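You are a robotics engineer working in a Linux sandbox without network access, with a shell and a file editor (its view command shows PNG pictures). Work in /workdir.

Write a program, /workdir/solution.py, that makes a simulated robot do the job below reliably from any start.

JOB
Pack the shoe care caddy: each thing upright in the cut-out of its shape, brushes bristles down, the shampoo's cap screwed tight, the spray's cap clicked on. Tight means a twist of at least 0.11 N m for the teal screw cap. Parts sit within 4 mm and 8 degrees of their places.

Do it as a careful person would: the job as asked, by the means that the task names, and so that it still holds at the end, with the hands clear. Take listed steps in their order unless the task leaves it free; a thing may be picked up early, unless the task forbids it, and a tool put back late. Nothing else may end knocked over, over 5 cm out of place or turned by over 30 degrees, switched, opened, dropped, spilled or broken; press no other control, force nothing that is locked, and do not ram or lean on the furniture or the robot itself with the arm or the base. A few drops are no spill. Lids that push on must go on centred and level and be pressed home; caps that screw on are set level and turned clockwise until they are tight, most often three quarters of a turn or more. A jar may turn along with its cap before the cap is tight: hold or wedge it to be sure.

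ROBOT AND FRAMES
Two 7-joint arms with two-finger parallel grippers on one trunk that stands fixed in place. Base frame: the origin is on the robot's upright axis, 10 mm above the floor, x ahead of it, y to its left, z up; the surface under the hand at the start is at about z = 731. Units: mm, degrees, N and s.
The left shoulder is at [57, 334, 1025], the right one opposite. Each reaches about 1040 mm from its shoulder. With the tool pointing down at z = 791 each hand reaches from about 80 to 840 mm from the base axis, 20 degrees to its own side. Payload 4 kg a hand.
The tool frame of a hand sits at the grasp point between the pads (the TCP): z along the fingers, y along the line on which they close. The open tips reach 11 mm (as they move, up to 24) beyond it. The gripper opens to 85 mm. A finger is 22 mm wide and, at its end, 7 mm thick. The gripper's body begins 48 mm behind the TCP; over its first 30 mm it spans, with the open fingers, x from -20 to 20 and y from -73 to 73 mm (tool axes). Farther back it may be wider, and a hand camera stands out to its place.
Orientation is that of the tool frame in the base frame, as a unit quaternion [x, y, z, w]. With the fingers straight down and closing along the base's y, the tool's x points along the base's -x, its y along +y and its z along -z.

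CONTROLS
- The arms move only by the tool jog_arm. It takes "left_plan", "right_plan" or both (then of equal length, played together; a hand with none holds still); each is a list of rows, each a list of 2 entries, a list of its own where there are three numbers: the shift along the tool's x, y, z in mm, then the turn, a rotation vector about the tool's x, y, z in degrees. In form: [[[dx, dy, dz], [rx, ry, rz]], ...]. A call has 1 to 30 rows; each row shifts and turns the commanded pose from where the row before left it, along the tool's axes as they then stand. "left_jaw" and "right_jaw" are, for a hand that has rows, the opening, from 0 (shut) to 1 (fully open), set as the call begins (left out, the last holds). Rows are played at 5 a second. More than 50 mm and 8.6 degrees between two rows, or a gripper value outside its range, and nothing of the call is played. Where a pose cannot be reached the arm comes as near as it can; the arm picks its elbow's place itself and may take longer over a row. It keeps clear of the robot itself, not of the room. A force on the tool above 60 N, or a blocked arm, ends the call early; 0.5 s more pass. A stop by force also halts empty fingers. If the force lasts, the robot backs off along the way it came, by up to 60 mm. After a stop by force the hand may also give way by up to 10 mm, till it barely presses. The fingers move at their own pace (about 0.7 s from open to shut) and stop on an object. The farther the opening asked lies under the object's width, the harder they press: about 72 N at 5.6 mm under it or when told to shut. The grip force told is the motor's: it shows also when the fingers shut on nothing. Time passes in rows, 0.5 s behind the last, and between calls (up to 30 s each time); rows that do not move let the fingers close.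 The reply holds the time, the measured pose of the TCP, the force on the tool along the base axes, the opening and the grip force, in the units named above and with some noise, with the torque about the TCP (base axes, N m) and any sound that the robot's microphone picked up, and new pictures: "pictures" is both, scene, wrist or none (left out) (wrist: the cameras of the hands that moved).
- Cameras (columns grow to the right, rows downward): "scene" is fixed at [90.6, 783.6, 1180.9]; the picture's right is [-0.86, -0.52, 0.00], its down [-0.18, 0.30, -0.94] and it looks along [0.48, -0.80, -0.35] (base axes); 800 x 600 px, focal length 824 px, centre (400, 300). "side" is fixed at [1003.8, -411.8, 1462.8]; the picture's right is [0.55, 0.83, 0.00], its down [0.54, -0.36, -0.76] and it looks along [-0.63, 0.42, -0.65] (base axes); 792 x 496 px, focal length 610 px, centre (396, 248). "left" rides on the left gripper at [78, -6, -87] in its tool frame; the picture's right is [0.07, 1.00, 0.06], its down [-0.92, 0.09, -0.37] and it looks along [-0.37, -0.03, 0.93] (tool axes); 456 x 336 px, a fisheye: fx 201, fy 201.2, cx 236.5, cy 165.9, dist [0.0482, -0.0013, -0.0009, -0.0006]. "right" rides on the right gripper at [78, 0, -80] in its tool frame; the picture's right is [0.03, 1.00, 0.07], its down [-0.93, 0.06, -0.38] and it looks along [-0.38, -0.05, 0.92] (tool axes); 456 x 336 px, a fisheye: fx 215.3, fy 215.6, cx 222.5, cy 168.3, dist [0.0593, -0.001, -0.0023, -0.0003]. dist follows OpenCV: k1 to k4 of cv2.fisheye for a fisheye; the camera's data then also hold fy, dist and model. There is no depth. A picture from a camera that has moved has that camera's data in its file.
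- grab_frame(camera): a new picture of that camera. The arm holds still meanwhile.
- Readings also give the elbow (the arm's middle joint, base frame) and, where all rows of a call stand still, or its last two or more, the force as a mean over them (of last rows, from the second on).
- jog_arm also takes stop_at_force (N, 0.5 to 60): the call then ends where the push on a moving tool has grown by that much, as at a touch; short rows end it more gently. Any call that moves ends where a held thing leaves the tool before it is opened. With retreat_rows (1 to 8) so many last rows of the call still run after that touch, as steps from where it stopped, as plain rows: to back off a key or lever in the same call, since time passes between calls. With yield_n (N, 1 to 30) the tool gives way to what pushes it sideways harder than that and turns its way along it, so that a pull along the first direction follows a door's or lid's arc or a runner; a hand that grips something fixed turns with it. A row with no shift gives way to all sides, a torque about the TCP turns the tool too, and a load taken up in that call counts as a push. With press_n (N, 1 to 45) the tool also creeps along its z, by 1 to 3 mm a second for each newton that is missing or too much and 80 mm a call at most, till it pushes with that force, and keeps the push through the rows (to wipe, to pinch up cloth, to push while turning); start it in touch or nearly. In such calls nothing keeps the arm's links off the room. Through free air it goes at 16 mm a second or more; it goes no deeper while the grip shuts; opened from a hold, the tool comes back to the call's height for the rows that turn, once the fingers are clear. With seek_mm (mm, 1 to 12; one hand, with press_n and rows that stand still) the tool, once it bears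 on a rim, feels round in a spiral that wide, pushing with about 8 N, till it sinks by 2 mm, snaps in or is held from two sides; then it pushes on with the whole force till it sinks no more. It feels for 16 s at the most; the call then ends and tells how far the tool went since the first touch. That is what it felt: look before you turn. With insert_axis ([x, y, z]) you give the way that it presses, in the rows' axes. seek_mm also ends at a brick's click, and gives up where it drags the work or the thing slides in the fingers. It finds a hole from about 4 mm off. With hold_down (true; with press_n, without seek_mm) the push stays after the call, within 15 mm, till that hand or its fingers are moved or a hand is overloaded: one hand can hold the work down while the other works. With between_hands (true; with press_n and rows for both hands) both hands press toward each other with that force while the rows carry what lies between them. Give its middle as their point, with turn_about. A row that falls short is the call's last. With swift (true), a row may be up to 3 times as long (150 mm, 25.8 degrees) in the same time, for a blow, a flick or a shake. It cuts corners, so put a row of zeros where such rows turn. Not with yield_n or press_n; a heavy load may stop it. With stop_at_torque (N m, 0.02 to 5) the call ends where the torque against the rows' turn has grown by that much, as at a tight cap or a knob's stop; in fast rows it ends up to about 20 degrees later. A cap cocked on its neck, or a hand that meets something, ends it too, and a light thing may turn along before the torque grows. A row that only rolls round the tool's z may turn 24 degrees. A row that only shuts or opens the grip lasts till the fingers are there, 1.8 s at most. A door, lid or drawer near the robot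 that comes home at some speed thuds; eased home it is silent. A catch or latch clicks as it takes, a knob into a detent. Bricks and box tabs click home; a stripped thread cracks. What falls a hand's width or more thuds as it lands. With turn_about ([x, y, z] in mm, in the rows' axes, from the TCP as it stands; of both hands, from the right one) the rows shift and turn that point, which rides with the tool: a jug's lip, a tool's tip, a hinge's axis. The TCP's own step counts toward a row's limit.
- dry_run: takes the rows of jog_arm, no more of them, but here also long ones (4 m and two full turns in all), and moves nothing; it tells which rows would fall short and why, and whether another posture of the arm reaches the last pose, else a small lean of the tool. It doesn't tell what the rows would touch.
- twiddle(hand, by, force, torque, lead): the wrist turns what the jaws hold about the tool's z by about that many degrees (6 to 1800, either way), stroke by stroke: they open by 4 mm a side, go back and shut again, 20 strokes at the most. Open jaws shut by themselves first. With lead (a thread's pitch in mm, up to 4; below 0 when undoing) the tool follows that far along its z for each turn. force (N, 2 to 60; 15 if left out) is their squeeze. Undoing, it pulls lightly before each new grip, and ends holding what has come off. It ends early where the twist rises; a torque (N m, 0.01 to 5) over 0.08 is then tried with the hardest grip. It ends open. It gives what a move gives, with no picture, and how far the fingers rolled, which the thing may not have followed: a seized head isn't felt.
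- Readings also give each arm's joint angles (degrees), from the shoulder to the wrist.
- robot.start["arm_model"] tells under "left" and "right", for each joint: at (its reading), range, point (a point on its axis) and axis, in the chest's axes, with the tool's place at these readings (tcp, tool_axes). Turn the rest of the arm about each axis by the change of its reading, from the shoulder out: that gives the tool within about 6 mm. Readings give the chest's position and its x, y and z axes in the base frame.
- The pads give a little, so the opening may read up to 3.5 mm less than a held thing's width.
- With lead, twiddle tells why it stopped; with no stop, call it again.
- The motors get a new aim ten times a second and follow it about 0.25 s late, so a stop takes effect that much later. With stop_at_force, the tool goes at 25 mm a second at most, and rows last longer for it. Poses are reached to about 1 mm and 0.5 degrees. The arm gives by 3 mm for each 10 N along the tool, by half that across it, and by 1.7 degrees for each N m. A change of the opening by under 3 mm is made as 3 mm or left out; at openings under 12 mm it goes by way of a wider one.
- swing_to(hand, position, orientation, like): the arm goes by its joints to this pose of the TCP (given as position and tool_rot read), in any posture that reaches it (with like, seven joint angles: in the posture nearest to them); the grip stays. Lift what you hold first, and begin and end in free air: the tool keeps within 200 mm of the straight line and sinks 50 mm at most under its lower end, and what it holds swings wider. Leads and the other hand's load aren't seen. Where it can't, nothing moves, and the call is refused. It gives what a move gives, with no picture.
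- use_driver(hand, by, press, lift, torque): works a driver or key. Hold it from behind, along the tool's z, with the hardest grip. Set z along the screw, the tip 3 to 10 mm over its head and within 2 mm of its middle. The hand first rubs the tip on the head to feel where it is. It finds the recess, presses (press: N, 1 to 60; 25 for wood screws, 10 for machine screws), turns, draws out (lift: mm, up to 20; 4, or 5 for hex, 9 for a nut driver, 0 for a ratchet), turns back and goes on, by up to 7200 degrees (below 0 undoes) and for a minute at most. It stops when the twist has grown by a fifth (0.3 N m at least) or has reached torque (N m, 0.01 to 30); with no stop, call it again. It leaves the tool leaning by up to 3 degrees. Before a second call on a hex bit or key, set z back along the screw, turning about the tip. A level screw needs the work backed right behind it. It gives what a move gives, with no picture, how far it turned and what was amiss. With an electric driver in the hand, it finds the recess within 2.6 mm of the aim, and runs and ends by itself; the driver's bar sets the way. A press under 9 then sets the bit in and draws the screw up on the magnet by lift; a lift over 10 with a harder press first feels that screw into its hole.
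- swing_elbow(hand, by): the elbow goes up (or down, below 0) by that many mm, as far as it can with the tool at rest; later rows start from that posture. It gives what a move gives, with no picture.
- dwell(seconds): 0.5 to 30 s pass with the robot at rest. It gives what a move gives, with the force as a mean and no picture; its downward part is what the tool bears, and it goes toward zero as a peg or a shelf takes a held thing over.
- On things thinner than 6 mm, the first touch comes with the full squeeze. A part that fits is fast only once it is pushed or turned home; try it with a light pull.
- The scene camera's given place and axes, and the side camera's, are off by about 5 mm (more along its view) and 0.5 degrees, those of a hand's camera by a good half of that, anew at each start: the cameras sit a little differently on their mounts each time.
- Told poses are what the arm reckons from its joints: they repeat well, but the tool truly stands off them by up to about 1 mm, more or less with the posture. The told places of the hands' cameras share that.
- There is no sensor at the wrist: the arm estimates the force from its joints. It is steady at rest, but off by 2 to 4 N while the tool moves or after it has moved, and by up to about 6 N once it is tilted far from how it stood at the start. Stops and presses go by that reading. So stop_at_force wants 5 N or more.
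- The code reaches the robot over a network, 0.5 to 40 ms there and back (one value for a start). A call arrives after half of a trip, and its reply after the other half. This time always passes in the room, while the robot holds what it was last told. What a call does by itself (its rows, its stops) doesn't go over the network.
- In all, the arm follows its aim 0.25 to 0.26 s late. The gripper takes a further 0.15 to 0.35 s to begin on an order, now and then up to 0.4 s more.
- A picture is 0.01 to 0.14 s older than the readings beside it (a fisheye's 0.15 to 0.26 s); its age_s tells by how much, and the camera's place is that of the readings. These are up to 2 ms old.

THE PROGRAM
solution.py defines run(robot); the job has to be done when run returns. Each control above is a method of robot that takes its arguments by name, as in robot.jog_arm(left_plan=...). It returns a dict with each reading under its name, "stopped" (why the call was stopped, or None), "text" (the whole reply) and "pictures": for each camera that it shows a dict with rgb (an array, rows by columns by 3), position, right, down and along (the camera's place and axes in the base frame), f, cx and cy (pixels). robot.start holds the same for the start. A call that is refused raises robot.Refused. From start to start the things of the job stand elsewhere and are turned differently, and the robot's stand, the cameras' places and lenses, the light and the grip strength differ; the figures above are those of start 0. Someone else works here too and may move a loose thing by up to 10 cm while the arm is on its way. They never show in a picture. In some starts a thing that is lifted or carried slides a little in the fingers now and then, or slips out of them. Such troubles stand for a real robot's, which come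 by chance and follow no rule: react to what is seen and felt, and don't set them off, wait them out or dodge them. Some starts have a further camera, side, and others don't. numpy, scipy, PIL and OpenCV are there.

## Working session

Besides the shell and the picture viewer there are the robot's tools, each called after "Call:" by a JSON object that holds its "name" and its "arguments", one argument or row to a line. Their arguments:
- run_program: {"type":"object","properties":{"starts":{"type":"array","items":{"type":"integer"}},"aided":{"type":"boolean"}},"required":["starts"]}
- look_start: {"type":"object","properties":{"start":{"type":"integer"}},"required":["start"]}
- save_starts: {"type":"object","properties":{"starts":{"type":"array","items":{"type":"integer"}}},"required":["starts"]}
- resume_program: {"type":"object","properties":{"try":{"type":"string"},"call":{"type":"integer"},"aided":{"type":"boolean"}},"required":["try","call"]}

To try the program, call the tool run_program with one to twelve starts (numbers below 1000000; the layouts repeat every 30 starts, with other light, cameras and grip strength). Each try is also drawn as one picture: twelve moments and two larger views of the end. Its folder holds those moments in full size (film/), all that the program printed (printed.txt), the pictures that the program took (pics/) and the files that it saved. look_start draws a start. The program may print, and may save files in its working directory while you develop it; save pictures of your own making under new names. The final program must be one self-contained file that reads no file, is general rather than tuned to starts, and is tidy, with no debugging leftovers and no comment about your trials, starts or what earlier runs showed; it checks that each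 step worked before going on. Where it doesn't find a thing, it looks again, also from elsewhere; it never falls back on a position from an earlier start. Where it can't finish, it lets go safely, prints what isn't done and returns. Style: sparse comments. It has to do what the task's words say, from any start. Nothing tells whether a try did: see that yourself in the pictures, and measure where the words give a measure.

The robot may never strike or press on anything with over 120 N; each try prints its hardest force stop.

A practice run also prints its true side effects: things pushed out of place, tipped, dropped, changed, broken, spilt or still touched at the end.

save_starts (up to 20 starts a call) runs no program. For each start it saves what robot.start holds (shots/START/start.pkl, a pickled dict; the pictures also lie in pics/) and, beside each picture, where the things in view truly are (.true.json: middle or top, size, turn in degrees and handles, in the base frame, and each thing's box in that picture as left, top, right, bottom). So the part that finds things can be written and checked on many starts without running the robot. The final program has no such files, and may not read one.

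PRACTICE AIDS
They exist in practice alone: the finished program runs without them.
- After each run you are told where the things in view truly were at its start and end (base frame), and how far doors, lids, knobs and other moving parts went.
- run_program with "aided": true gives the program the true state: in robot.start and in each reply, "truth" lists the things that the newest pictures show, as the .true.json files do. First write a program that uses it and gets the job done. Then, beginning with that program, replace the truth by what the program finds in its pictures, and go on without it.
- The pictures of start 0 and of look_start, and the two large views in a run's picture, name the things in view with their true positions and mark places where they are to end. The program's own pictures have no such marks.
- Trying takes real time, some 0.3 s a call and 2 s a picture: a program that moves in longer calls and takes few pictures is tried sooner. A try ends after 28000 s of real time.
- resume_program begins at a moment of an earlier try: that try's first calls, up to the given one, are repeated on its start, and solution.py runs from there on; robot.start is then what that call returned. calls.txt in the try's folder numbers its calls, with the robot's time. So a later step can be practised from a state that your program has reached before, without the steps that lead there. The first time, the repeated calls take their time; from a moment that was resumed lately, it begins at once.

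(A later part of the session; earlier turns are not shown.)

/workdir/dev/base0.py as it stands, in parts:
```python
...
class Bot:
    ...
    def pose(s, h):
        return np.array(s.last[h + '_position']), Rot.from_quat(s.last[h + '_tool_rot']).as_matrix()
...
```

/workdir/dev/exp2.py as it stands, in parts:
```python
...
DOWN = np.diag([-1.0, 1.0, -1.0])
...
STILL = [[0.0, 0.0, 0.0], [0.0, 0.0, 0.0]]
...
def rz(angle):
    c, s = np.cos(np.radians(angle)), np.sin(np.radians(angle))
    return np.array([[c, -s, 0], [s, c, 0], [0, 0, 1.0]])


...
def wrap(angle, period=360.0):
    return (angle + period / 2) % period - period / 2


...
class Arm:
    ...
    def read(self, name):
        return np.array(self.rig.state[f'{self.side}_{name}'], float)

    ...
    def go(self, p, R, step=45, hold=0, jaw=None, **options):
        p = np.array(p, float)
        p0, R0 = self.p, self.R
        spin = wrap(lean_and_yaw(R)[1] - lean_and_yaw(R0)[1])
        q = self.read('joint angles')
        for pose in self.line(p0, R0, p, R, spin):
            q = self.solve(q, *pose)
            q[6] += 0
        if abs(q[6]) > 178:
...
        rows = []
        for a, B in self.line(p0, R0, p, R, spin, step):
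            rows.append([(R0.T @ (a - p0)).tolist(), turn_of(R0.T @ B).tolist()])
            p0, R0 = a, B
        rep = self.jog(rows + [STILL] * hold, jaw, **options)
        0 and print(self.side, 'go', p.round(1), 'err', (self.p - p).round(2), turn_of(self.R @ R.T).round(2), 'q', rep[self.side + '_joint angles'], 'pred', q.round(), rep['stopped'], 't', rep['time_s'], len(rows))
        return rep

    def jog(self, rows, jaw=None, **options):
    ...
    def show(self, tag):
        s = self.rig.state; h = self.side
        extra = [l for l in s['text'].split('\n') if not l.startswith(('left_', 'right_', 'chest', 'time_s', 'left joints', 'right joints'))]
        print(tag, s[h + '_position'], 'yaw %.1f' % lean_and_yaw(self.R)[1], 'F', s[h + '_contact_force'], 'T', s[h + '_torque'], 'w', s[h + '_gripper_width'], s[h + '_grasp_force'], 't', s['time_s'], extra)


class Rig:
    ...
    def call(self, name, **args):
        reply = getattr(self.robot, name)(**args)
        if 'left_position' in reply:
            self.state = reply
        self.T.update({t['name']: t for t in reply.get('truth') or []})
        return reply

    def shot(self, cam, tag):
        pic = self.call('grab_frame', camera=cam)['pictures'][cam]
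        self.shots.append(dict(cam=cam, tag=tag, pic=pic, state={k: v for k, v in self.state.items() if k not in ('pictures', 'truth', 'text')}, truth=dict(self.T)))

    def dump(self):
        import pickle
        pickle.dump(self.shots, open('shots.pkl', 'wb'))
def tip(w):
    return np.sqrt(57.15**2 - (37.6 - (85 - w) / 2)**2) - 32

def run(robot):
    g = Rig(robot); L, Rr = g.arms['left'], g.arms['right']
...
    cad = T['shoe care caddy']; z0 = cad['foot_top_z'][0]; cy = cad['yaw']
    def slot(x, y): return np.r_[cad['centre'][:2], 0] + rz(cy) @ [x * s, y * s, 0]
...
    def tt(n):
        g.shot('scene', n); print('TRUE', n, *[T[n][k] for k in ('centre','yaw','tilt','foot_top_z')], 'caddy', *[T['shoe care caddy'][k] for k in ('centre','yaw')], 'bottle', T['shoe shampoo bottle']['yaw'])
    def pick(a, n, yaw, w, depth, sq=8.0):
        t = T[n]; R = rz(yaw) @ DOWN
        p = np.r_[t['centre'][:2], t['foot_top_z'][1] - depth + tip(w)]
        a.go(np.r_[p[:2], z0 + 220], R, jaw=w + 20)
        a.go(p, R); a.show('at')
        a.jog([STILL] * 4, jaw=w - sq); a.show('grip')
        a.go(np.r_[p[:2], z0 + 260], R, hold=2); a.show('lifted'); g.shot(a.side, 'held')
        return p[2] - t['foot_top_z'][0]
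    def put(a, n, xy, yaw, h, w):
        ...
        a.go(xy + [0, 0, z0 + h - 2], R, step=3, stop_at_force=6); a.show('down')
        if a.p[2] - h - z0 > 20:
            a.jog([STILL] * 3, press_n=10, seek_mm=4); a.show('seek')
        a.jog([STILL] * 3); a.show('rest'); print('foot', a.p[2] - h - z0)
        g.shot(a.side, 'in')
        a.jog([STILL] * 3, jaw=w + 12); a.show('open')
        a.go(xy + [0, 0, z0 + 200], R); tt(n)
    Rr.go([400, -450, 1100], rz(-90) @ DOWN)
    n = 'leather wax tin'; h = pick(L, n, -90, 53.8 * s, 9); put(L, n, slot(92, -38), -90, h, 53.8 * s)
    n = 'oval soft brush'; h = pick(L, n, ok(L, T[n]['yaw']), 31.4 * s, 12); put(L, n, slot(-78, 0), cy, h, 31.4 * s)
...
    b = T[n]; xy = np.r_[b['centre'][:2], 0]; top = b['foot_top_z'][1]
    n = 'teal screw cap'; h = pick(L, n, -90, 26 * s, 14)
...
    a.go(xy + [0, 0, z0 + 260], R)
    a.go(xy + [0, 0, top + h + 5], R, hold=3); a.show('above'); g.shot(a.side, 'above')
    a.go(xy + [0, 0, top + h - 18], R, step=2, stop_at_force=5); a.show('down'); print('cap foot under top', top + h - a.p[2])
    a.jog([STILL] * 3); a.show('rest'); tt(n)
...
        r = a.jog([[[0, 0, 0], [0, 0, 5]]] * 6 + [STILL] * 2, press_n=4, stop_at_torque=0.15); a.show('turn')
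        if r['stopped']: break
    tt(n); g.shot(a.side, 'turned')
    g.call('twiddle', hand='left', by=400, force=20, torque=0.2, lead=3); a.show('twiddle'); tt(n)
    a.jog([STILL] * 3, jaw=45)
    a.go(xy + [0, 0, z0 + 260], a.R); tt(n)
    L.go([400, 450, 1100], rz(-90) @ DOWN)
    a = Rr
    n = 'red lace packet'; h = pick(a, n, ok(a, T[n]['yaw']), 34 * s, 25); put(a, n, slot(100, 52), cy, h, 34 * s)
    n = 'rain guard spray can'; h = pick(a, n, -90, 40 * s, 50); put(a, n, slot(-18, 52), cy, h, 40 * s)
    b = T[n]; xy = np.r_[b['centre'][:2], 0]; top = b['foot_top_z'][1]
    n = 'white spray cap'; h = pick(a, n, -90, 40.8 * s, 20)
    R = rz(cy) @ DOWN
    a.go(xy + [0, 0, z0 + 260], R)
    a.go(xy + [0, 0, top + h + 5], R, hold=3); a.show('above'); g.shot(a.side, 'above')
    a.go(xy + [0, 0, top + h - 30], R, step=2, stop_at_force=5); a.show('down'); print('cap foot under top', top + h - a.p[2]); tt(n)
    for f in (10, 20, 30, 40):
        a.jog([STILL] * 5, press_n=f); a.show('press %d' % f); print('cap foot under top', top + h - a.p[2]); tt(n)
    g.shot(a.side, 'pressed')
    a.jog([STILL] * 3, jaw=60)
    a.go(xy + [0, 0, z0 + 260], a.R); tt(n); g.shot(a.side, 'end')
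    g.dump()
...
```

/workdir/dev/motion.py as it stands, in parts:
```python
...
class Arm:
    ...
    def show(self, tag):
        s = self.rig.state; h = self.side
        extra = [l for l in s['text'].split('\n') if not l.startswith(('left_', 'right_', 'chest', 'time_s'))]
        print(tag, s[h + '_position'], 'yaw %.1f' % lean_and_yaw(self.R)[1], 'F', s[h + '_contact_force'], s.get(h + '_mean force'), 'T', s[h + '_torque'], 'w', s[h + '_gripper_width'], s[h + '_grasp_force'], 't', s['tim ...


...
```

View /workdir/viz/a.png

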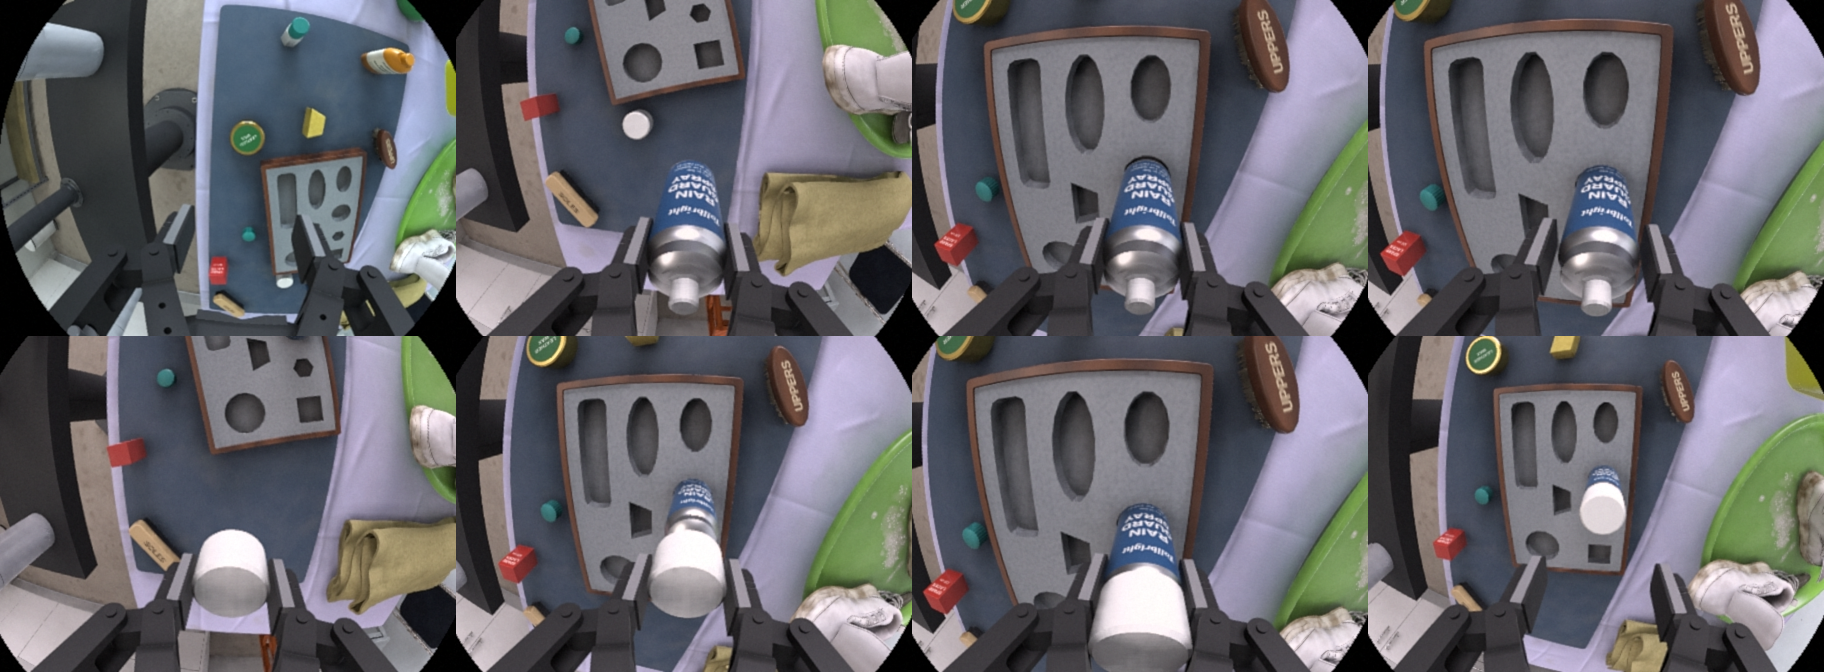

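```bash
cd /workdir
python3 - <<'E'
s=open('/workdir/solution.py').read()
s=s.replace("spin -= 360 * np.sign(q[6])","spin -= 360 * np.sign(q[6]) * np.sign(self.axes[6][2])")
s=s.replace("T = g.T; s = 1.028","T = g.T; s = T['care kit work board']['size'][0] / 780")
s=s.replace("sq=2.0","sq=8.0").replace("pick(L, n, 126 - 180,","pick(L, n, ok(L, T[n]['yaw']),").replace("pick(L, n, 164,","pick(L, n, ok(L, T[n]['yaw']),").replace("pick(a, n, -170,","pick(a, n, ok(a, T[n]['yaw']),")
s=s.replace("    def tt(n):","    def ok(a, y): return y if abs(wrap(y)) > 90 else y + 180\n    def tt(n):")
s=s.replace("print('TRUE', T[n], T['shoe care caddy'])","print('TRUE', n, *[T[n][k] for k in ('centre','yaw','tilt','foot_top_z')], 'caddy', *[T['shoe care caddy'][k] for k in ('centre','yaw')], 'bottle', T['shoe shampoo bottle']['yaw'])")
s=s.replace("s['time_s'], s['stopped'], extra)","s['time_s'], extra)").replace("'F', s[h + '_contact_force'], s.get(h + '_mean force')","'F', s[h + '_contact_force']")
s=s.replace("a = L; R = rz(-70) @ DOWN","a = L; R = rz(-60) @ DOWN").replace("for i in range(10):","for i in range(8):")
s=s.replace("    g.dump()\n","    g.dump()\n    print(' ' * 3000)\n")
open('/workdir/solution.py','w').write(s)
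open('/workdir/dev/exp2.py','w').write(s)
E
```

```text
(no output)
```

Call:
{"name": "run_program", "arguments": {
  "starts": [0,28],
  "aided": true
}}

```text
start 0: the program ran to its end; ended at 184 s after 116 calls; force stops 0; side effects: kit laces broken; picture: runs/007_start0/film.png
truly, at the start (base frame, mm): shoe care caddy middle [548.0, 15.0, 758.0], turned -77.0 degrees; shoe shampoo bottle middle [604.0, 334.0, 795.0], turned 164.0 degrees; rain guard spray can middle [606.0, -195.0, 802.0], turned -10.0 degrees; whitener stick middle [448.0, 346.0, 783.0], turned -28.0 degrees; red lace packet middle [356.0, -144.0, 772.0], turned -170.0 degrees; long sole brush middle [389.0, -318.0, 762.0], turned -51.0 degrees; oval soft brush middle [656.0, 186.0, 762.0], turned 126.0 degrees; yellow suede eraser middle [501.0, 212.0, 761.0], turned -91.0 degrees; leather wax tin middle [393.0, 176.0, 759.0], turned -158.0 degrees; teal screw cap middle [416.0, -35.0, 752.0], turned -123.0 degrees; white spray cap middle [523.0, -177.0, 759.0], turned 163.0 degrees; care kit work board middle [507.0, -3.0, 737.0], turned -91.0 degrees; dish soap flip lid middle [790.0, 465.0, 1021.0], turned to 88.0 degrees (shut 0.0, open 150.0)
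truly, at the end (base frame, mm): shoe care caddy middle [548.0, 15.0, 758.0], turned -77.0 degrees; shoe shampoo bottle middle [579.0, 119.0, 807.0], turned -79.0 degrees; rain guard spray can middle [597.0, 46.0, 815.0], turned 3.0 degrees; whitener stick middle [448.0, 346.0, 783.0], turned -28.0 degrees; red lace packet middle [623.0, -73.0, 784.0], turned -77.0 degrees; long sole brush middle [389.0, -318.0, 762.0], turned -51.0 degrees; oval soft brush middle [530.0, 94.0, 774.0], turned -77.0 degrees; yellow suede eraser middle [501.0, 212.0, 761.0], turned -91.0 degrees; leather wax tin middle [532.0, -86.0, 771.0], turned -157.0 degrees; teal screw cap middle [579.0, 119.0, 858.0], turned -171.0 degrees; white spray cap middle [597.0, 46.0, 865.0], turned 176.0 degrees; care kit work board middle [507.0, -3.0, 737.0], turned -91.0 degrees; white left trainer tongue middle [875.0, -63.0, 876.0], turned to 45.9 degrees (shut 0.0, open 150.0); white left trainer middle [906.0, -68.0, 813.0], turned -176.0 degrees; red brush pot middle [611.0, 577.0, 774.0], turned 119.0 degrees
truly, parts that move: dish soap flip lid turns from 0 (shut) to 150 (open) degrees: 88 at the start, 88 to 88 on the way, 88 at the end; white left trainer tongue turns from 0 (shut) to 150 (open) degrees: 45.9 at the start, 45.9 to 45.9 on the way, 45.9 at the end

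start 28: the program ran to its end; ended at 187 s after 115 calls; force stops 0; side effects: kit laces on the floor; picture: runs/007_start28/film.png
truly, at the start (base frame, mm): shoe care caddy middle [528.0, -15.0, 777.0], turned -88.0 degrees; shoe shampoo bottle middle [584.0, 232.0, 814.0], turned -73.0 degrees; rain guard spray can middle [509.0, -238.0, 822.0], turned 17.0 degrees; whitener stick middle [464.0, 234.0, 802.0], turned 100.0 degrees; red lace packet middle [308.0, -37.0, 791.0], turned -58.0 degrees; long sole brush middle [387.0, -212.0, 781.0], turned 110.0 degrees; oval soft brush middle [321.0, 243.0, 781.0], turned 126.0 degrees; yellow suede eraser middle [334.0, -356.0, 780.0], turned 158.0 degrees; leather wax tin middle [322.0, 75.0, 778.0], turned -149.0 degrees; teal screw cap middle [370.0, -27.0, 771.0], turned 72.0 degrees; white spray cap middle [554.0, -311.0, 778.0], turned -69.0 degrees; care kit work board middle [475.0, -10.0, 756.0], turned -87.0 degrees
truly, at the end (base frame, mm): shoe care caddy middle [529.0, -15.0, 777.0], turned -88.0 degrees; shoe shampoo bottle middle [578.0, 82.0, 826.0], turned 91.0 degrees; rain guard spray can middle [582.0, 5.0, 834.0], turned 18.0 degrees; whitener stick middle [464.0, 234.0, 802.0], turned 100.0 degrees; red lace packet middle [262.0, -417.0, 35.0], turned 11.0 degrees; long sole brush middle [387.0, -212.0, 781.0], turned 110.0 degrees; oval soft brush middle [526.0, 65.0, 793.0], turned -88.0 degrees; yellow suede eraser middle [334.0, -356.0, 780.0], turned 158.0 degrees; leather wax tin middle [493.0, -111.0, 790.0], turned -149.0 degrees; teal screw cap middle [578.0, 82.0, 877.0], turned 42.0 degrees; white spray cap middle [582.0, 5.0, 884.0], turned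 -67.0 degrees; care kit work board middle [475.0, -10.0, 756.0], turned -87.0 degrees; white left trainer tongue middle [842.0, -54.0, 901.0], turned to 45.8 degrees (shut 0.0, open 150.0); white left trainer middle [874.0, -58.0, 836.0], turned -173.0 degrees; red brush pot middle [549.0, 566.0, 791.0], turned 122.0 degrees
truly, parts that move: white left trainer tongue turns from 0 (shut) to 150 (open) degrees: 45.8 at the start, 45.8 to 45.8 on the way, 45.8 at the end; dish soap flip lid turns from 0 (shut) to 150 (open) degrees: 88 at the start, 88 to 88 on the way, 88 at the end
```

```bash
cd /workdir; f() { sed -e 's/; the commanded pose[^]]*//' -e 's/stopped in row [0-9]* ([a-z]* hand): //' -e 's/the force on the tool changed by as much as was asked/FORCE/' $1 | grep -v -e '^at' -e '^above' -e '^open' -e '^ ' | cut -c1-260; }; f runs/007_start0/printed.txt; echo; f runs/007_start28/printed.txt | grep -e turn -e twid -e teal -e press -e heard -e held -e grip
```

```text
grip [392.5, 175.4, 787.4] yaw -90.2 F [0.5, -1.0, 1.6] T [0.19, 0.17, 0.05] w 55.1 68.7 t 13.9 []
lifted [393.3, 176.3, 1003.2] yaw -90.2 F [-0.9, -0.8, -0.7] T [0.15, -0.04, -0.02] w 55.1 68.8 t 15.8 []
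down [531.5, -86.4, 799.9] yaw -90.2 F [-0.1, -1.6, 1.9] T [0.35, -0.04, 0.04] w 55.1 68.7 t 22.4 ["FORCE]
rest [531.5, -86.5, 799.9] yaw -90.2 F [0.0, -1.5, 2.1] T [0.35, -0.03, 0.04] w 55.1 68.8 t 23.5 []
foot 13.477073170885319
TRUE leather wax tin [532.0, -86.0, 771.0] -157.0 0 [756.0, 787.0] caddy [548.0, 15.0, 758.0] -77.0 bottle 164.0
grip [656.7, 185.0, 791.9] yaw 126.3 F [-0.5, -1.2, 1.4] T [0.19, 0.04, -0.04] w 32.3 70.1 t 35.4 []
lifted [655.8, 186.6, 1003.8] yaw 126.1 F [-0.3, -1.5, 1.2] T [0.33, 0.05, 0.14] w 32.3 70.7 t 37.3 []
down [529.5, 93.8, 805.5] yaw -77.1 F [-0.1, -1.0, 1.3] T [0.3, -0.05, 0.12] w 31.9 71.0 t 45.9 ["FORCE]
rest [529.6, 93.7, 805.5] yaw -77.1 F [-0.2, -1.3, 1.1] T [0.34, -0.04, 0.12] w 31.9 70.7 t 47.0 []
foot 13.466782290176297
TRUE oval soft brush [530.0, 93.0, 774.0] -77.0 0 [756.0, 793.0] caddy [548.0, 15.0, 758.0] -77.0 bottle 164.0
grip [603.6, 334.2, 821.4] yaw 163.9 F [0.1, 0.0, 2.3] T [0.13, 0.07, 0.04] w 28.9 67.0 t 56.6 []
lifted [604.0, 334.0, 1003.5] yaw 164.5 F [-1.0, -1.3, 0.5] T [0.3, -0.18, -0.02] w 28.9 67.2 t 58.6 []
down [578.6, 118.4, 838.5] yaw -76.7 F [0.7, -1.5, 2.7] T [0.0, 0.08, 0.05] w 28.9 67.3 t 66.2 ["FORCE]
rest [578.4, 118.6, 838.6] yaw -76.8 F [1.6, -3.4, 2.2] T [0.05, -0.01, 0.04] w 28.9 66.9 t 67.3 []
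foot 16.37961919785846
TRUE shoe shampoo bottle [578.0, 120.0, 807.0] -77.0 0 [756.0, 858.0] caddy [548.0, 15.0, 758.0] -77.0 bottle -77.0
grip [415.2, -35.1, 772.4] yaw -90.0 F [-0.3, -0.2, 1.0] T [0.21, -0.02, 0.04] w 27.0 70.1 t 75.1 []
lifted [416.7, -35.4, 1003.1] yaw -90.2 F [-1.1, -1.3, 1.4] T [0.16, -0.1, -0.05] w 27.0 69.8 t 77.2 []
down [578.1, 119.3, 881.1] yaw -59.9 F [0.2, -2.0, 3.0] T [0.3, 0.04, 0.0] w 27.0 70.9 t 82.7 ["FORCE]
cap foot under top 6.4193600065990495
rest [578.2, 119.3, 881.1] yaw -59.9 F [0.1, -2.1, 2.7] T [0.33, 0.05, 0.0] w 27.0 70.7 t 83.8 []
TRUE teal screw cap [578.0, 120.0, 861.0] -93.0 0 [852.0, 871.0] caddy [548.0, 15.0, 758.0] -77.0 bottle -76.0
turn [578.6, 119.1, 880.8] yaw -90.3 F [-0.7, -0.9, 4.0] T [0.16, -0.1, 0.05] w 27.0 70.2 t 86.8 []
turn [578.4, 119.2, 880.8] yaw -97.9 F [-1.0, 0.2, 1.4] T [0.21, -0.24, 0.1] w 27.0 70.2 t 87.8 ['the torque grew by the amount asked]
TRUE teal screw cap [578.0, 119.0, 861.0] -131.0 0 [852.0, 870.0] caddy [548.0, 15.0, 758.0] -77.0 bottle -78.0
twiddle [579.3, 118.7, 878.1] yaw 42.2 F [-0.5, -0.6, 0.2] T [0.08, -0.03, 0.1] w 39.1 0.0 t 110.9 ['fingers rolled: 400.0', 'strokes: 3']
TRUE teal screw cap [578.0, 119.0, 858.0] -171.0 0 [848.0, 867.0] caddy [548.0, 15.0, 758.0] -77.0 bottle -79.0
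TRUE teal screw cap [578.0, 119.0, 858.0] -171.0 0 [848.0, 867.0] caddy [548.0, 15.0, 758.0] -77.0 bottle -79.0
grip [355.9, -144.4, 800.4] yaw -169.9 F [-2.5, 0.1, 0.8] T [-0.11, -0.27, 0.22] w 30.8 37.0 t 126.3 ['heard: crack']
lifted [356.3, -144.4, 1002.3] yaw -170.0 F [0.0, -0.2, -1.4] T [0.08, -0.1, 0.03] w 30.8 37.5 t 128.2 []
down [622.8, -73.6, 813.0] yaw -76.7 F [-1.0, -0.6, 1.9] T [0.01, -0.06, 0.17] w 30.8 37.6 t 135.7 ["FORCE]
rest [622.9, -73.5, 813.0] yaw -76.7 F [-0.9, -0.5, 1.7] T [0.02, -0.05, 0.17] w 30.8 37.4 t 136.8 []
foot 13.2516457435637
TRUE red lace packet [623.0, -73.0, 784.0] -77.0 0 [756.0, 813.0] caddy [548.0, 15.0, 758.0] -77.0 bottle -79.0
grip [605.5, -196.2, 836.2] yaw -90.0 F [-2.6, 0.4, 1.6] T [-0.11, -0.43, 0.05] w 40.3 70.0 t 146.1 []
lifted [606.1, -194.8, 1002.1] yaw -90.0 F [0.0, 0.2, 1.6] T [0.0, -0.08, 0.22] w 40.3 69.9 t 148.6 []
down [596.1, 44.9, 848.6] yaw -77.0 F [-1.0, -0.4, 3.8] T [-0.09, -0.14, 0.13] w 40.3 69.5 t 154.6 ["FORCE]
rest [596.2, 44.9, 848.6] yaw -77.0 F [-1.0, 0.1, 3.8] T [-0.09, -0.13, 0.13] w 40.3 69.9 t 155.7 []
foot 13.638573609655396
TRUE rain guard spray can [596.0, 46.0, 815.0] 3.0 0 [756.0, 874.0] caddy [548.0, 15.0, 758.0] -77.0 bottle -79.0
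grip [523.3, -177.9, 777.7] yaw -89.8 F [-2.8, 0.6, 2.6] T [-0.26, -0.38, 0.16] w 39.5 43.3 t 164.2 []
lifted [522.4, -177.4, 1002.8] yaw -90.0 F [-0.1, 0.1, 0.7] T [-0.02, -0.03, 0.17] w 39.5 43.1 t 166.3 []
down [596.2, 45.7, 885.0] yaw -77.1 F [-0.5, 0.3, 3.1] T [-0.01, -0.07, 0.22] w 41.4 71.6 t 174.5 ["FORCE]
cap foot under top 22.842542879296275
TRUE white spray cap [596.0, 46.0, 866.0] 176.0 1 [850.0, 882.0] caddy [548.0, 15.0, 758.0] -77.0 bottle -79.0
press 10 [596.3, 45.5, 883.5] yaw -77.1 F [-2.3, -0.4, 10.3] T [-0.25, -0.14, 0.11] w 41.4 72.1 t 176.1 ['heard: snap']
cap foot under top 24.342542879296275
TRUE white spray cap [596.0, 46.0, 865.0] 176.0 0 [849.0, 880.0] caddy [548.0, 15.0, 758.0] -77.0 bottle -79.0
press 20 [596.4, 45.6, 883.4] yaw -77.2 F [-2.4, -1.6, 20.3] T [-0.42, 0.16, 0.11] w 41.4 72.1 t 177.6 []
cap foot under top 24.442542879296298
TRUE white spray cap [596.0, 46.0, 865.0] 176.0 0 [849.0, 880.0] caddy [548.0, 15.0, 758.0] -77.0 bottle -79.0
press 30 [596.9, 45.9, 883.2] yaw -77.1 F [-5.2, -2.8, 30.3] T [-0.42, 0.34, 0.09] w 41.4 72.0 t 179.2 []
cap foot under top 24.64254287929623
TRUE white spray cap [597.0, 47.0, 865.0] 176.0 0 [849.0, 880.0] caddy [548.0, 15.0, 758.0] -77.0 bottle -79.0
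press 40 [597.8, 46.4, 882.9] yaw -77.2 F [-7.5, -4.1, 40.0] T [-0.48, 0.35, 0.12] w 41.4 71.5 t 180.7 []
cap foot under top 24.942542879296298
TRUE white spray cap [598.0, 47.0, 865.0] 176.0 0 [849.0, 880.0] caddy [548.0, 15.0, 758.0] -77.0 bottle -79.0
TRUE white spray cap [597.0, 46.0, 865.0] 176.0 0 [849.0, 880.0] caddy [548.0, 15.0, 758.0] -77.0 bottle -79.0

grip [321.2, 74.7, 805.8] yaw -90.2 F [2.8, 1.1, -1.1] T [-0.24, 0.38, -0.12] w 54.7 44.5 t 14.1 []
grip [321.0, 243.1, 811.0] yaw 125.5 F [2.6, -0.7, -1.6] T [0.14, 0.4, -0.14] w 32.3 55.8 t 34.1 []
grip [583.4, 232.3, 842.3] yaw 107.0 F [4.1, 1.2, -0.5] T [0.0, 0.58, -0.07] w 29.3 43.1 t 56.4 []
grip [370.1, -28.3, 796.9] yaw -90.5 F [2.4, 1.6, 12.8] T [-0.01, 0.67, -0.09] w 26.7 49.5 t 75.9 []
lifted [367.0, -27.7, 1017.1] yaw -89.8 F [2.4, 0.8, -1.2] T [0.06, 0.23, -0.05] w 26.7 49.3 t 78.0 ['heard: thud']
TRUE teal screw cap [578.0, 83.0, 881.0] 103.0 1 [871.0, 890.0] caddy [528.0, -15.0, 777.0] -88.0 bottle 94.0
turn [578.7, 81.0, 905.7] yaw -82.1 F [2.2, -0.2, -0.7] T [0.09, 0.29, -0.07] w 26.7 49.2 t 87.1 ['the torque grew by the amount asked]
TRUE teal screw cap [578.0, 83.0, 881.0] 81.0 0 [871.0, 890.0] caddy [528.0, -15.0, 777.0] -88.0 bottle 93.0
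twiddle [577.8, 81.8, 902.8] yaw 58.0 F [2.2, 0.3, 0.4] T [0.04, 0.35, -0.1] w 39.2 0.1 t 110.5 ['fingers rolled: 400.0', 'strokes: 3']
TRUE teal screw cap [578.0, 82.0, 877.0] 42.0 0 [868.0, 887.0] caddy [528.0, -15.0, 777.0] -88.0 bottle 91.0
TRUE teal screw cap [578.0, 82.0, 877.0] 42.0 0 [868.0, 887.0] caddy [528.0, -15.0, 777.0] -88.0 bottle 91.0
grip [263.1, -416.7, 793.8] yaw -168.6 F [1.7, -0.3, 0.7] T [0.04, 0.2, -0.17] w 27.2 0.1 t 128.6 []
grip [509.0, -238.4, 854.7] yaw -89.9 F [0.5, 0.6, -0.2] T [-0.04, 0.1, -0.05] w 41.2 44.6 t 148.0 []
grip [553.2, -310.5, 795.9] yaw -90.3 F [0.7, -0.2, -0.5] T [0.08, 0.07, 0.03] w 40.0 31.8 t 166.9 []
press 10 [581.9, 4.8, 902.1] yaw -88.1 F [-2.7, -1.2, 10.5] T [0.11, 0.19, 0.28] w 42.0 44.0 t 178.5 ['heard: snap']
press 20 [582.2, 4.9, 902.0] yaw -88.1 F [-3.6, -1.5, 20.1] T [0.06, 0.4, 0.29] w 42.0 43.8 t 180.0 []
press 30 [582.3, 5.1, 901.6] yaw -88.1 F [-4.8, -2.2, 30.4] T [0.23, 0.35, 0.32] w 42.0 55.9 t 181.5 []
press 40 [582.7, 5.1, 901.5] yaw -88.1 F [-6.5, -2.7, 40.0] T [0.26, 0.44, 0.32] w 42.0 56.4 t 183.1 []
```

```bash
cd /workdir
python3 - <<'E'
s=open('/workdir/dev/exp2.py').read()
i=s.index("    n = 'leather wax tin'")
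s=s[:i]+'''
    n = 'shoe shampoo bottle'; h = pick(L, n, ok(L, T[n]['yaw']), 29.5 * s, 48); put(L, n, slot(-92, 52), cy, h, 29.5 * s)
    b = T[n]; xy = np.r_[b['centre'][:2], 0]; top = b['foot_top_z'][1]
    n = 'teal screw cap'; h = pick(L, n, 180, 26 * s, 14)
    a = L; R = rz(-60) @ DOWN
    a.go(xy + [0, 0, z0 + 260], R)
    a.go(xy + [0, 0, top + h + 5], R, hold=3); a.show('above'); g.shot(a.side, 'above')
    a.go(xy + [0, 0, top + h - 18], R, step=2, stop_at_force=5); a.show('down'); print('cap foot under top', top + h - a.p[2])
    tt(n)
    g.call('twiddle', hand='left', by=1800, force=20, torque=0.2, lead=3); a.show('twiddle'); tt(n)
    g.call('twiddle', hand='left', by=200, force=20, torque=0.3, lead=3); a.show('twiddle'); tt(n)
    a.go(a.p, rz(-90) @ DOWN)
    a.jog([STILL] * 3, jaw=15); a.show('regrip')
    for i in range(14):
        r = a.jog([[[0, 0, 0], [0, 0, 1]]] * 3 + [STILL] * 2); a.show('turn')
        if i % 2: tt(n)
    a.jog([STILL] * 3, jaw=45)
    a.go(xy + [0, 0, z0 + 260], a.R); tt(n)
    L.go([400, 450, 1100], rz(180) @ DOWN)
    a = Rr
    n = 'red lace packet'; t = T[n]; R = rz(ok(a, t['yaw'])) @ DOWN; w = 33.94 * s
    p = np.r_[t['centre'][:2], t['foot_top_z'][1] - 30 + tip(w)]
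    a.go(np.r_[p[:2], z0 + 220], R, jaw=w + 20)
    a.go(p, R); a.show('at')
    for u in (1, 2, 3, 4, 5, 6, 7, 8, 10):
        r = a.jog([STILL] * 3, jaw=w - u); a.show('grip %.1f-%d' % (w, u))
        a.jog([STILL] * 2, jaw=w + 8)
        if 'crack' in r['text']: break
    print(' ' * 3000)
'''
open('/workdir/solution.py','w').write(s)
E
```

```text
(no output)
```

Call:
{"name": "run_program", "arguments": {
  "starts": [30,14],
  "aided": true
}}

```text
start 30: the program ran to its end; ended at 181 s after 77 calls; force stops 0; side effects: the hand isn't clear of kit laces; picture: runs/008_start30/film.png
truly, at the start (base frame, mm): shoe care caddy middle [548.0, 15.0, 758.0], turned -77.0 degrees; shoe shampoo bottle middle [605.0, 334.0, 795.0], turned 164.0 degrees; rain guard spray can middle [606.0, -195.0, 802.0], turned -10.0 degrees; whitener stick middle [449.0, 346.0, 783.0], turned -28.0 degrees; red lace packet middle [356.0, -144.0, 772.0], turned -170.0 degrees; long sole brush middle [389.0, -318.0, 762.0], turned -51.0 degrees; oval soft brush middle [656.0, 186.0, 762.0], turned 126.0 degrees; yellow suede eraser middle [501.0, 212.0, 761.0], turned -91.0 degrees; leather wax tin middle [393.0, 176.0, 759.0], turned -158.0 degrees; teal screw cap middle [416.0, -35.0, 752.0], turned -124.0 degrees; white spray cap middle [523.0, -178.0, 759.0], turned 163.0 degrees; dish soap flip lid middle [790.0, 464.0, 1021.0], turned to 88.0 degrees (shut 0.0, open 150.0); green brush pot middle [699.0, 492.0, 774.0], turned 96.0 degrees; red brush pot middle [612.0, 577.0, 774.0], turned 119.0 degrees; dish soap bottle middle [805.0, 483.0, 865.0], turned -129.0 degrees; care kit work board middle [507.0, -4.0, 737.0], turned -91.0 degrees
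truly, at the end (base frame, mm): shoe care caddy middle [482.0, 69.0, 758.0], turned -124.0 degrees; shoe shampoo bottle middle [579.0, 117.0, 807.0], turned -127.0 degrees; rain guard spray can middle [606.0, -195.0, 802.0], turned -10.0 degrees; whitener stick middle [449.0, 346.0, 783.0], turned -28.0 degrees; red lace packet middle [356.0, -143.0, 772.0], turned -170.0 degrees; long sole brush middle [389.0, -318.0, 762.0], turned -51.0 degrees; oval soft brush middle [656.0, 186.0, 762.0], turned 126.0 degrees; yellow suede eraser middle [521.0, 247.0, 761.0], turned -79.0 degrees; leather wax tin middle [393.0, 176.0, 759.0], turned -158.0 degrees; teal screw cap middle [579.0, 117.0, 856.0], turned -53.0 degrees; white spray cap middle [523.0, -178.0, 759.0], turned 163.0 degrees; care kit work board middle [507.0, -4.0, 737.0], turned -91.0 degrees; red brush pot middle [612.0, 577.0, 774.0], turned 119.0 degrees; green brush pot middle [699.0, 492.0, 774.0], turned 96.0 degrees
truly, parts that move: dish soap flip lid turns from 0 (shut) to 150 (open) degrees: 88 at the start, 88 to 88 on the way, 88 at the end; white left trainer tongue turns from 0 (shut) to 150 (open) degrees: 45.9 at the start, 45.9 to 45.9 on the way, 45.9 at the end

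start 14: the program ran to its end; ended at 177 s after 76 calls; force stops 0; side effects: the hand isn't clear of kit laces; picture: runs/008_start14/film.png
truly, at the start (base frame, mm): shoe care caddy middle [568.0, -74.0, 770.0], turned -76.0 degrees; shoe shampoo bottle middle [639.0, 169.0, 807.0], turned 32.0 degrees; rain guard spray can middle [617.0, -459.0, 814.0], turned 103.0 degrees; whitener stick middle [518.0, 141.0, 795.0], turned 26.0 degrees; red lace packet middle [435.0, -135.0, 784.0], turned 117.0 degrees; long sole brush middle [356.0, -180.0, 774.0], turned -88.0 degrees; oval soft brush middle [572.0, 244.0, 774.0], turned -90.0 degrees; yellow suede eraser middle [374.0, -57.0, 773.0], turned 109.0 degrees; leather wax tin middle [395.0, -313.0, 771.0], turned 32.0 degrees; teal screw cap middle [322.0, 42.0, 764.0], turned 44.0 degrees; white spray cap middle [681.0, -305.0, 771.0], turned -17.0 degrees; care kit work board middle [510.0, -96.0, 749.0], turned -84.0 degrees; white left trainer tongue middle [881.0, -112.0, 890.0], turned to 45.9 degrees (shut 0.0, open 150.0); green brush pot middle [605.0, 410.0, 783.0], turned 96.0 degrees
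truly, at the end (base frame, mm): shoe care caddy middle [564.0, -72.0, 770.0], turned -78.0 degrees; shoe shampoo bottle middle [597.0, 31.0, 819.0], turned 99.0 degrees; rain guard spray can middle [617.0, -459.0, 814.0], turned 103.0 degrees; whitener stick middle [518.0, 141.0, 795.0], turned 26.0 degrees; red lace packet middle [434.0, -134.0, 784.0], turned 117.0 degrees; long sole brush middle [356.0, -180.0, 774.0], turned -88.0 degrees; oval soft brush middle [572.0, 244.0, 774.0], turned -90.0 degrees; yellow suede eraser middle [374.0, -57.0, 773.0], turned 109.0 degrees; leather wax tin middle [395.0, -313.0, 771.0], turned 32.0 degrees; teal screw cap middle [597.0, 31.0, 868.0], turned 159.0 degrees; white spray cap middle [681.0, -305.0, 771.0], turned -17.0 degrees; care kit work board middle [510.0, -96.0, 749.0], turned -84.0 degrees; red brush pot middle [529.0, 487.0, 783.0], turned 118.0 degrees; green brush pot middle [605.0, 410.0, 783.0], turned 96.0 degrees; dish soap bottle middle [723.0, 412.0, 867.0], turned -117.0 degrees
truly, parts that move: white left trainer tongue turns from 0 (shut) to 150 (open) degrees: 45.9 at the start, 45.9 to 45.9 on the way, 45.9 at the end
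```

```bash
cd /workdir; cat > dev/f.sh <<'E'
sed -e 's/; the commanded pose[^]]*//' -e 's/stopped in row [0-9]* ([a-z]* hand): //' -e 's/the force on the tool changed by as much as was asked/FORCE/' $1 | grep -v -e '^at' -e '^above' -e '^open' -e '^ ' -e '^lifted' | cut -c1-360
E
sh dev/f.sh runs/008_start30/printed.txt | tail -n +9 | sed -E 's/^(grip [0-9.-]*) .* w /\1 w /; s/^turn \[[^]]*\]/turn/' ; echo;  sh dev/f.sh runs/008_start14/printed.txt | tail -n +9 | sed -E 's/^(grip [0-9.-]*) .* w /\1 w /; s/^turn \[[^]]*\]/turn/'
```

```text
cap foot under top 6.519360006599072
TRUE teal screw cap [579.0, 118.0, 861.0] -4.0 0 [852.0, 870.0] caddy [548.0, 14.0, 758.0] -77.0 bottle -77.0
twiddle [578.9, 120.3, 876.6] yaw 166.9 F [-0.4, -1.1, 1.8] T [0.01, -0.18, 0.01] w 39.5 0.0 t 103.0 ['fingers rolled: 716.0', 'strokes: 6', 'stopped: the twist at the wrist rose to the torque asked for']
TRUE teal screw cap [580.0, 119.0, 856.0] -15.0 0 [846.0, 865.0] caddy [527.0, 24.0, 758.0] -90.0 bottle -88.0
twiddle [579.5, 120.2, 876.4] yaw 154.0 F [0.3, -2.9, 2.7] T [0.38, -0.19, -0.06] w 39.5 0.0 t 115.4 ['fingers rolled: 3.0', 'strokes: 2', 'stopped: the twist at the wrist rose to the torque asked for']
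TRUE teal screw cap [580.0, 119.0, 856.0] -29.0 0 [846.0, 865.0] caddy [507.0, 39.0, 758.0] -103.0 bottle -102.0
regrip [579.3, 119.9, 876.4] yaw -90.2 F [0.9, -1.2, 1.0] T [-0.02, 0.07, -0.09] w 26.8 58.8 t 120.7 []
turn yaw -92.9 F [1.2, -0.9, 1.3] T [0.07, 0.03, -0.06] w 26.8 59.2 t 122.2 []
turn yaw -94.9 F [2.6, -1.2, 2.0] T [0.05, 0.18, 0.44] w 26.8 58.4 t 123.8 []
TRUE teal screw cap [580.0, 119.0, 856.0] -33.0 0 [846.0, 865.0] caddy [507.0, 39.0, 758.0] -103.0 bottle -106.0
turn yaw -98.3 F [1.2, -3.8, 2.0] T [0.05, 0.14, 0.34] w 26.5 58.6 t 125.3 []
turn yaw -101.2 F [0.2, -2.1, 2.1] T [0.2, 0.0, 0.36] w 26.5 58.1 t 126.9 []
TRUE teal screw cap [580.0, 119.0, 856.0] -35.0 1 [846.0, 865.0] caddy [504.0, 41.0, 758.0] -105.0 bottle -108.0
turn yaw -104.2 F [0.8, -1.8, 1.9] T [0.23, -0.05, 0.37] w 26.5 57.5 t 128.4 []
turn yaw -107.2 F [0.9, -1.8, 0.9] T [0.19, 0.1, 0.34] w 26.5 57.2 t 129.9 []
TRUE teal screw cap [580.0, 119.0, 856.0] -35.0 1 [846.0, 865.0] caddy [504.0, 41.0, 758.0] -105.0 bottle -108.0
turn yaw -110.2 F [0.5, -2.3, 0.5] T [0.24, 0.01, 0.51] w 26.5 56.6 t 131.5 []
turn yaw -112.8 F [-0.9, -4.4, 1.8] T [0.15, -0.15, 0.54] w 26.0 56.2 t 133.0 []
TRUE teal screw cap [579.0, 118.0, 856.0] -37.0 1 [846.0, 865.0] caddy [500.0, 42.0, 758.0] -107.0 bottle -110.0
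turn yaw -115.9 F [0.0, -1.8, 1.5] T [0.09, 0.04, 0.57] w 26.0 56.6 t 134.6 []
turn yaw -119.1 F [0.2, -1.7, 1.9] T [0.13, 0.04, 0.41] w 26.0 56.3 t 136.1 []
TRUE teal screw cap [579.0, 119.0, 856.0] -42.0 1 [846.0, 865.0] caddy [494.0, 50.0, 758.0] -112.0 bottle -115.0
turn yaw -121.8 F [0.1, -1.3, 1.7] T [0.09, 0.02, 0.68] w 26.0 56.6 t 137.7 []
turn yaw -125.4 F [-0.4, -2.3, 0.9] T [0.3, -0.13, 0.51] w 26.0 56.4 t 139.2 []
TRUE teal screw cap [579.0, 119.0, 856.0] -48.0 1 [846.0, 865.0] caddy [488.0, 60.0, 758.0] -118.0 bottle -121.0
turn yaw -127.9 F [-0.3, -1.5, 1.7] T [0.31, -0.02, 0.73] w 26.0 56.4 t 140.8 []
turn yaw -131.3 F [-0.5, -1.5, 2.1] T [0.09, -0.02, 0.52] w 26.0 56.2 t 142.3 []
TRUE teal screw cap [579.0, 119.0, 856.0] -54.0 1 [846.0, 865.0] caddy [482.0, 69.0, 758.0] -124.0 bottle -127.0
TRUE teal screw cap [579.0, 117.0, 856.0] -53.0 0 [846.0, 865.0] caddy [482.0, 69.0, 758.0] -124.0 bottle -127.0
grip 34.9-1 w 34.8 2.5 t 154.0 []
grip 34.9-2 w 34.8 8.0 t 156.8 []
grip 34.9-3 w 34.3 15.8 t 159.5 []
grip 34.9-4 w 34.3 22.1 t 162.3 []
grip 34.9-5 w 34.3 29.6 t 165.4 []
grip 34.9-6 w 34.1 32.8 t 168.7 []
grip 34.9-7 w 33.3 33.6 t 172.1 []
grip 34.9-8 w 32.8 36.1 t 175.6 []
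grip 34.9-10 w 31.2 48.9 t 179.5 []

TRUE teal screw cap [597.0, 31.0, 873.0] 164.0 0 [864.0, 883.0] caddy [568.0, -74.0, 770.0] -76.0 bottle 104.0
twiddle [596.4, 31.9, 888.1] yaw 168.2 F [0.3, -0.2, 0.7] T [-0.1, 0.2, -0.09] w 39.6 0.1 t 99.5 ['fingers rolled: 709.0', 'strokes: 6', 'stopped: the twist at the wrist rose to the torque asked for']
TRUE teal screw cap [597.0, 32.0, 868.0] 160.0 0 [858.0, 877.0] caddy [564.0, -72.0, 770.0] -78.0 bottle 100.0
twiddle [596.8, 32.0, 888.2] yaw 163.1 F [-1.3, -0.2, 0.0] T [-0.11, -0.17, 0.12] w 39.6 0.0 t 111.3 ['fingers rolled: 2.0', 'strokes: 2', 'stopped: the twist at the wrist rose to the torque asked for']
TRUE teal screw cap [597.0, 32.0, 868.0] 161.0 0 [858.0, 877.0] caddy [564.0, -72.0, 770.0] -78.0 bottle 102.0
regrip [597.0, 32.3, 888.8] yaw -90.4 F [0.5, -0.1, 1.4] T [-0.1, 0.01, -0.01] w 26.4 36.9 t 116.0 []
turn yaw -92.9 F [1.3, 0.4, 0.2] T [-0.22, 0.11, 0.07] w 26.4 37.0 t 117.5 []
turn yaw -95.1 F [1.3, 0.4, 0.2] T [-0.19, 0.09, 0.44] w 26.4 36.4 t 119.0 []
TRUE teal screw cap [597.0, 32.0, 868.0] 158.0 0 [858.0, 877.0] caddy [564.0, -72.0, 770.0] -78.0 bottle 98.0
turn yaw -97.9 F [2.9, 1.0, 0.5] T [-0.23, 0.0, 0.76] w 26.4 36.9 t 120.5 []
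turn yaw -100.7 F [2.8, 1.7, 0.4] T [-0.08, 0.25, 0.81] w 26.1 36.1 t 122.0 []
TRUE teal screw cap [597.0, 31.0, 868.0] 158.0 0 [858.0, 877.0] caddy [564.0, -72.0, 770.0] -78.0 bottle 98.0
turn yaw -103.6 F [1.5, -0.1, 0.2] T [-0.06, 0.17, 0.69] w 26.4 37.1 t 123.5 []
turn yaw -106.6 F [1.4, 1.3, 0.3] T [-0.19, 0.08, 0.79] w 26.4 36.7 t 125.1 []
TRUE teal screw cap [597.0, 31.0, 868.0] 158.0 0 [858.0, 877.0] caddy [564.0, -72.0, 770.0] -78.0 bottle 98.0
turn yaw -110.0 F [0.7, -0.2, 0.5] T [-0.09, 0.03, 0.81] w 26.7 36.9 t 126.6 []
turn yaw -112.6 F [2.3, 0.4, 0.9] T [-0.07, 0.06, 0.58] w 26.7 36.8 t 128.1 []
TRUE teal screw cap [596.0, 31.0, 868.0] 158.0 1 [858.0, 877.0] caddy [564.0, -72.0, 770.0] -78.0 bottle 98.0
turn yaw -116.0 F [0.8, 0.1, 1.3] T [-0.02, 0.06, 0.81] w 26.7 36.7 t 129.6 []
turn yaw -118.9 F [0.5, 0.0, 0.7] T [-0.05, -0.11, 0.86] w 26.4 37.0 t 131.1 []
TRUE teal screw cap [597.0, 32.0, 868.0] 158.0 1 [858.0, 877.0] caddy [564.0, -72.0, 770.0] -78.0 bottle 98.0
turn yaw -121.8 F [2.1, 0.7, 0.8] T [0.04, 0.07, 0.8] w 26.4 36.5 t 132.7 []
turn yaw -125.1 F [0.6, 0.1, 0.4] T [-0.07, 0.06, 0.68] w 26.1 37.0 t 134.2 []
TRUE teal screw cap [597.0, 32.0, 868.0] 158.0 1 [858.0, 877.0] caddy [564.0, -72.0, 770.0] -78.0 bottle 98.0
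turn yaw -127.5 F [0.4, 0.1, 0.7] T [-0.24, -0.06, 0.96] w 26.4 36.9 t 135.7 []
turn yaw -130.6 F [0.6, 0.9, 0.0] T [-0.23, -0.03, 0.66] w 26.4 36.5 t 137.2 []
TRUE teal screw cap [597.0, 32.0, 868.0] 158.0 1 [858.0, 877.0] caddy [564.0, -72.0, 770.0] -78.0 bottle 98.0
TRUE teal screw cap [597.0, 31.0, 868.0] 159.0 0 [858.0, 877.0] caddy [564.0, -72.0, 770.0] -78.0 bottle 99.0
grip 34.9-1 w 34.6 1.9 t 151.2 []
grip 34.9-2 w 34.6 5.3 t 154.2 []
grip 34.9-3 w 34.3 10.0 t 157.0 []
grip 34.9-4 w 34.3 13.1 t 160.0 []
grip 34.9-5 w 34.3 17.5 t 163.1 []
grip 34.9-6 w 34.3 21.3 t 165.9 []
grip 34.9-7 w 33.7 19.7 t 169.4 []
grip 34.9-8 w 33.3 22.1 t 172.7 []
grip 34.9-10 w 31.7 30.9 t 176.0 []
```

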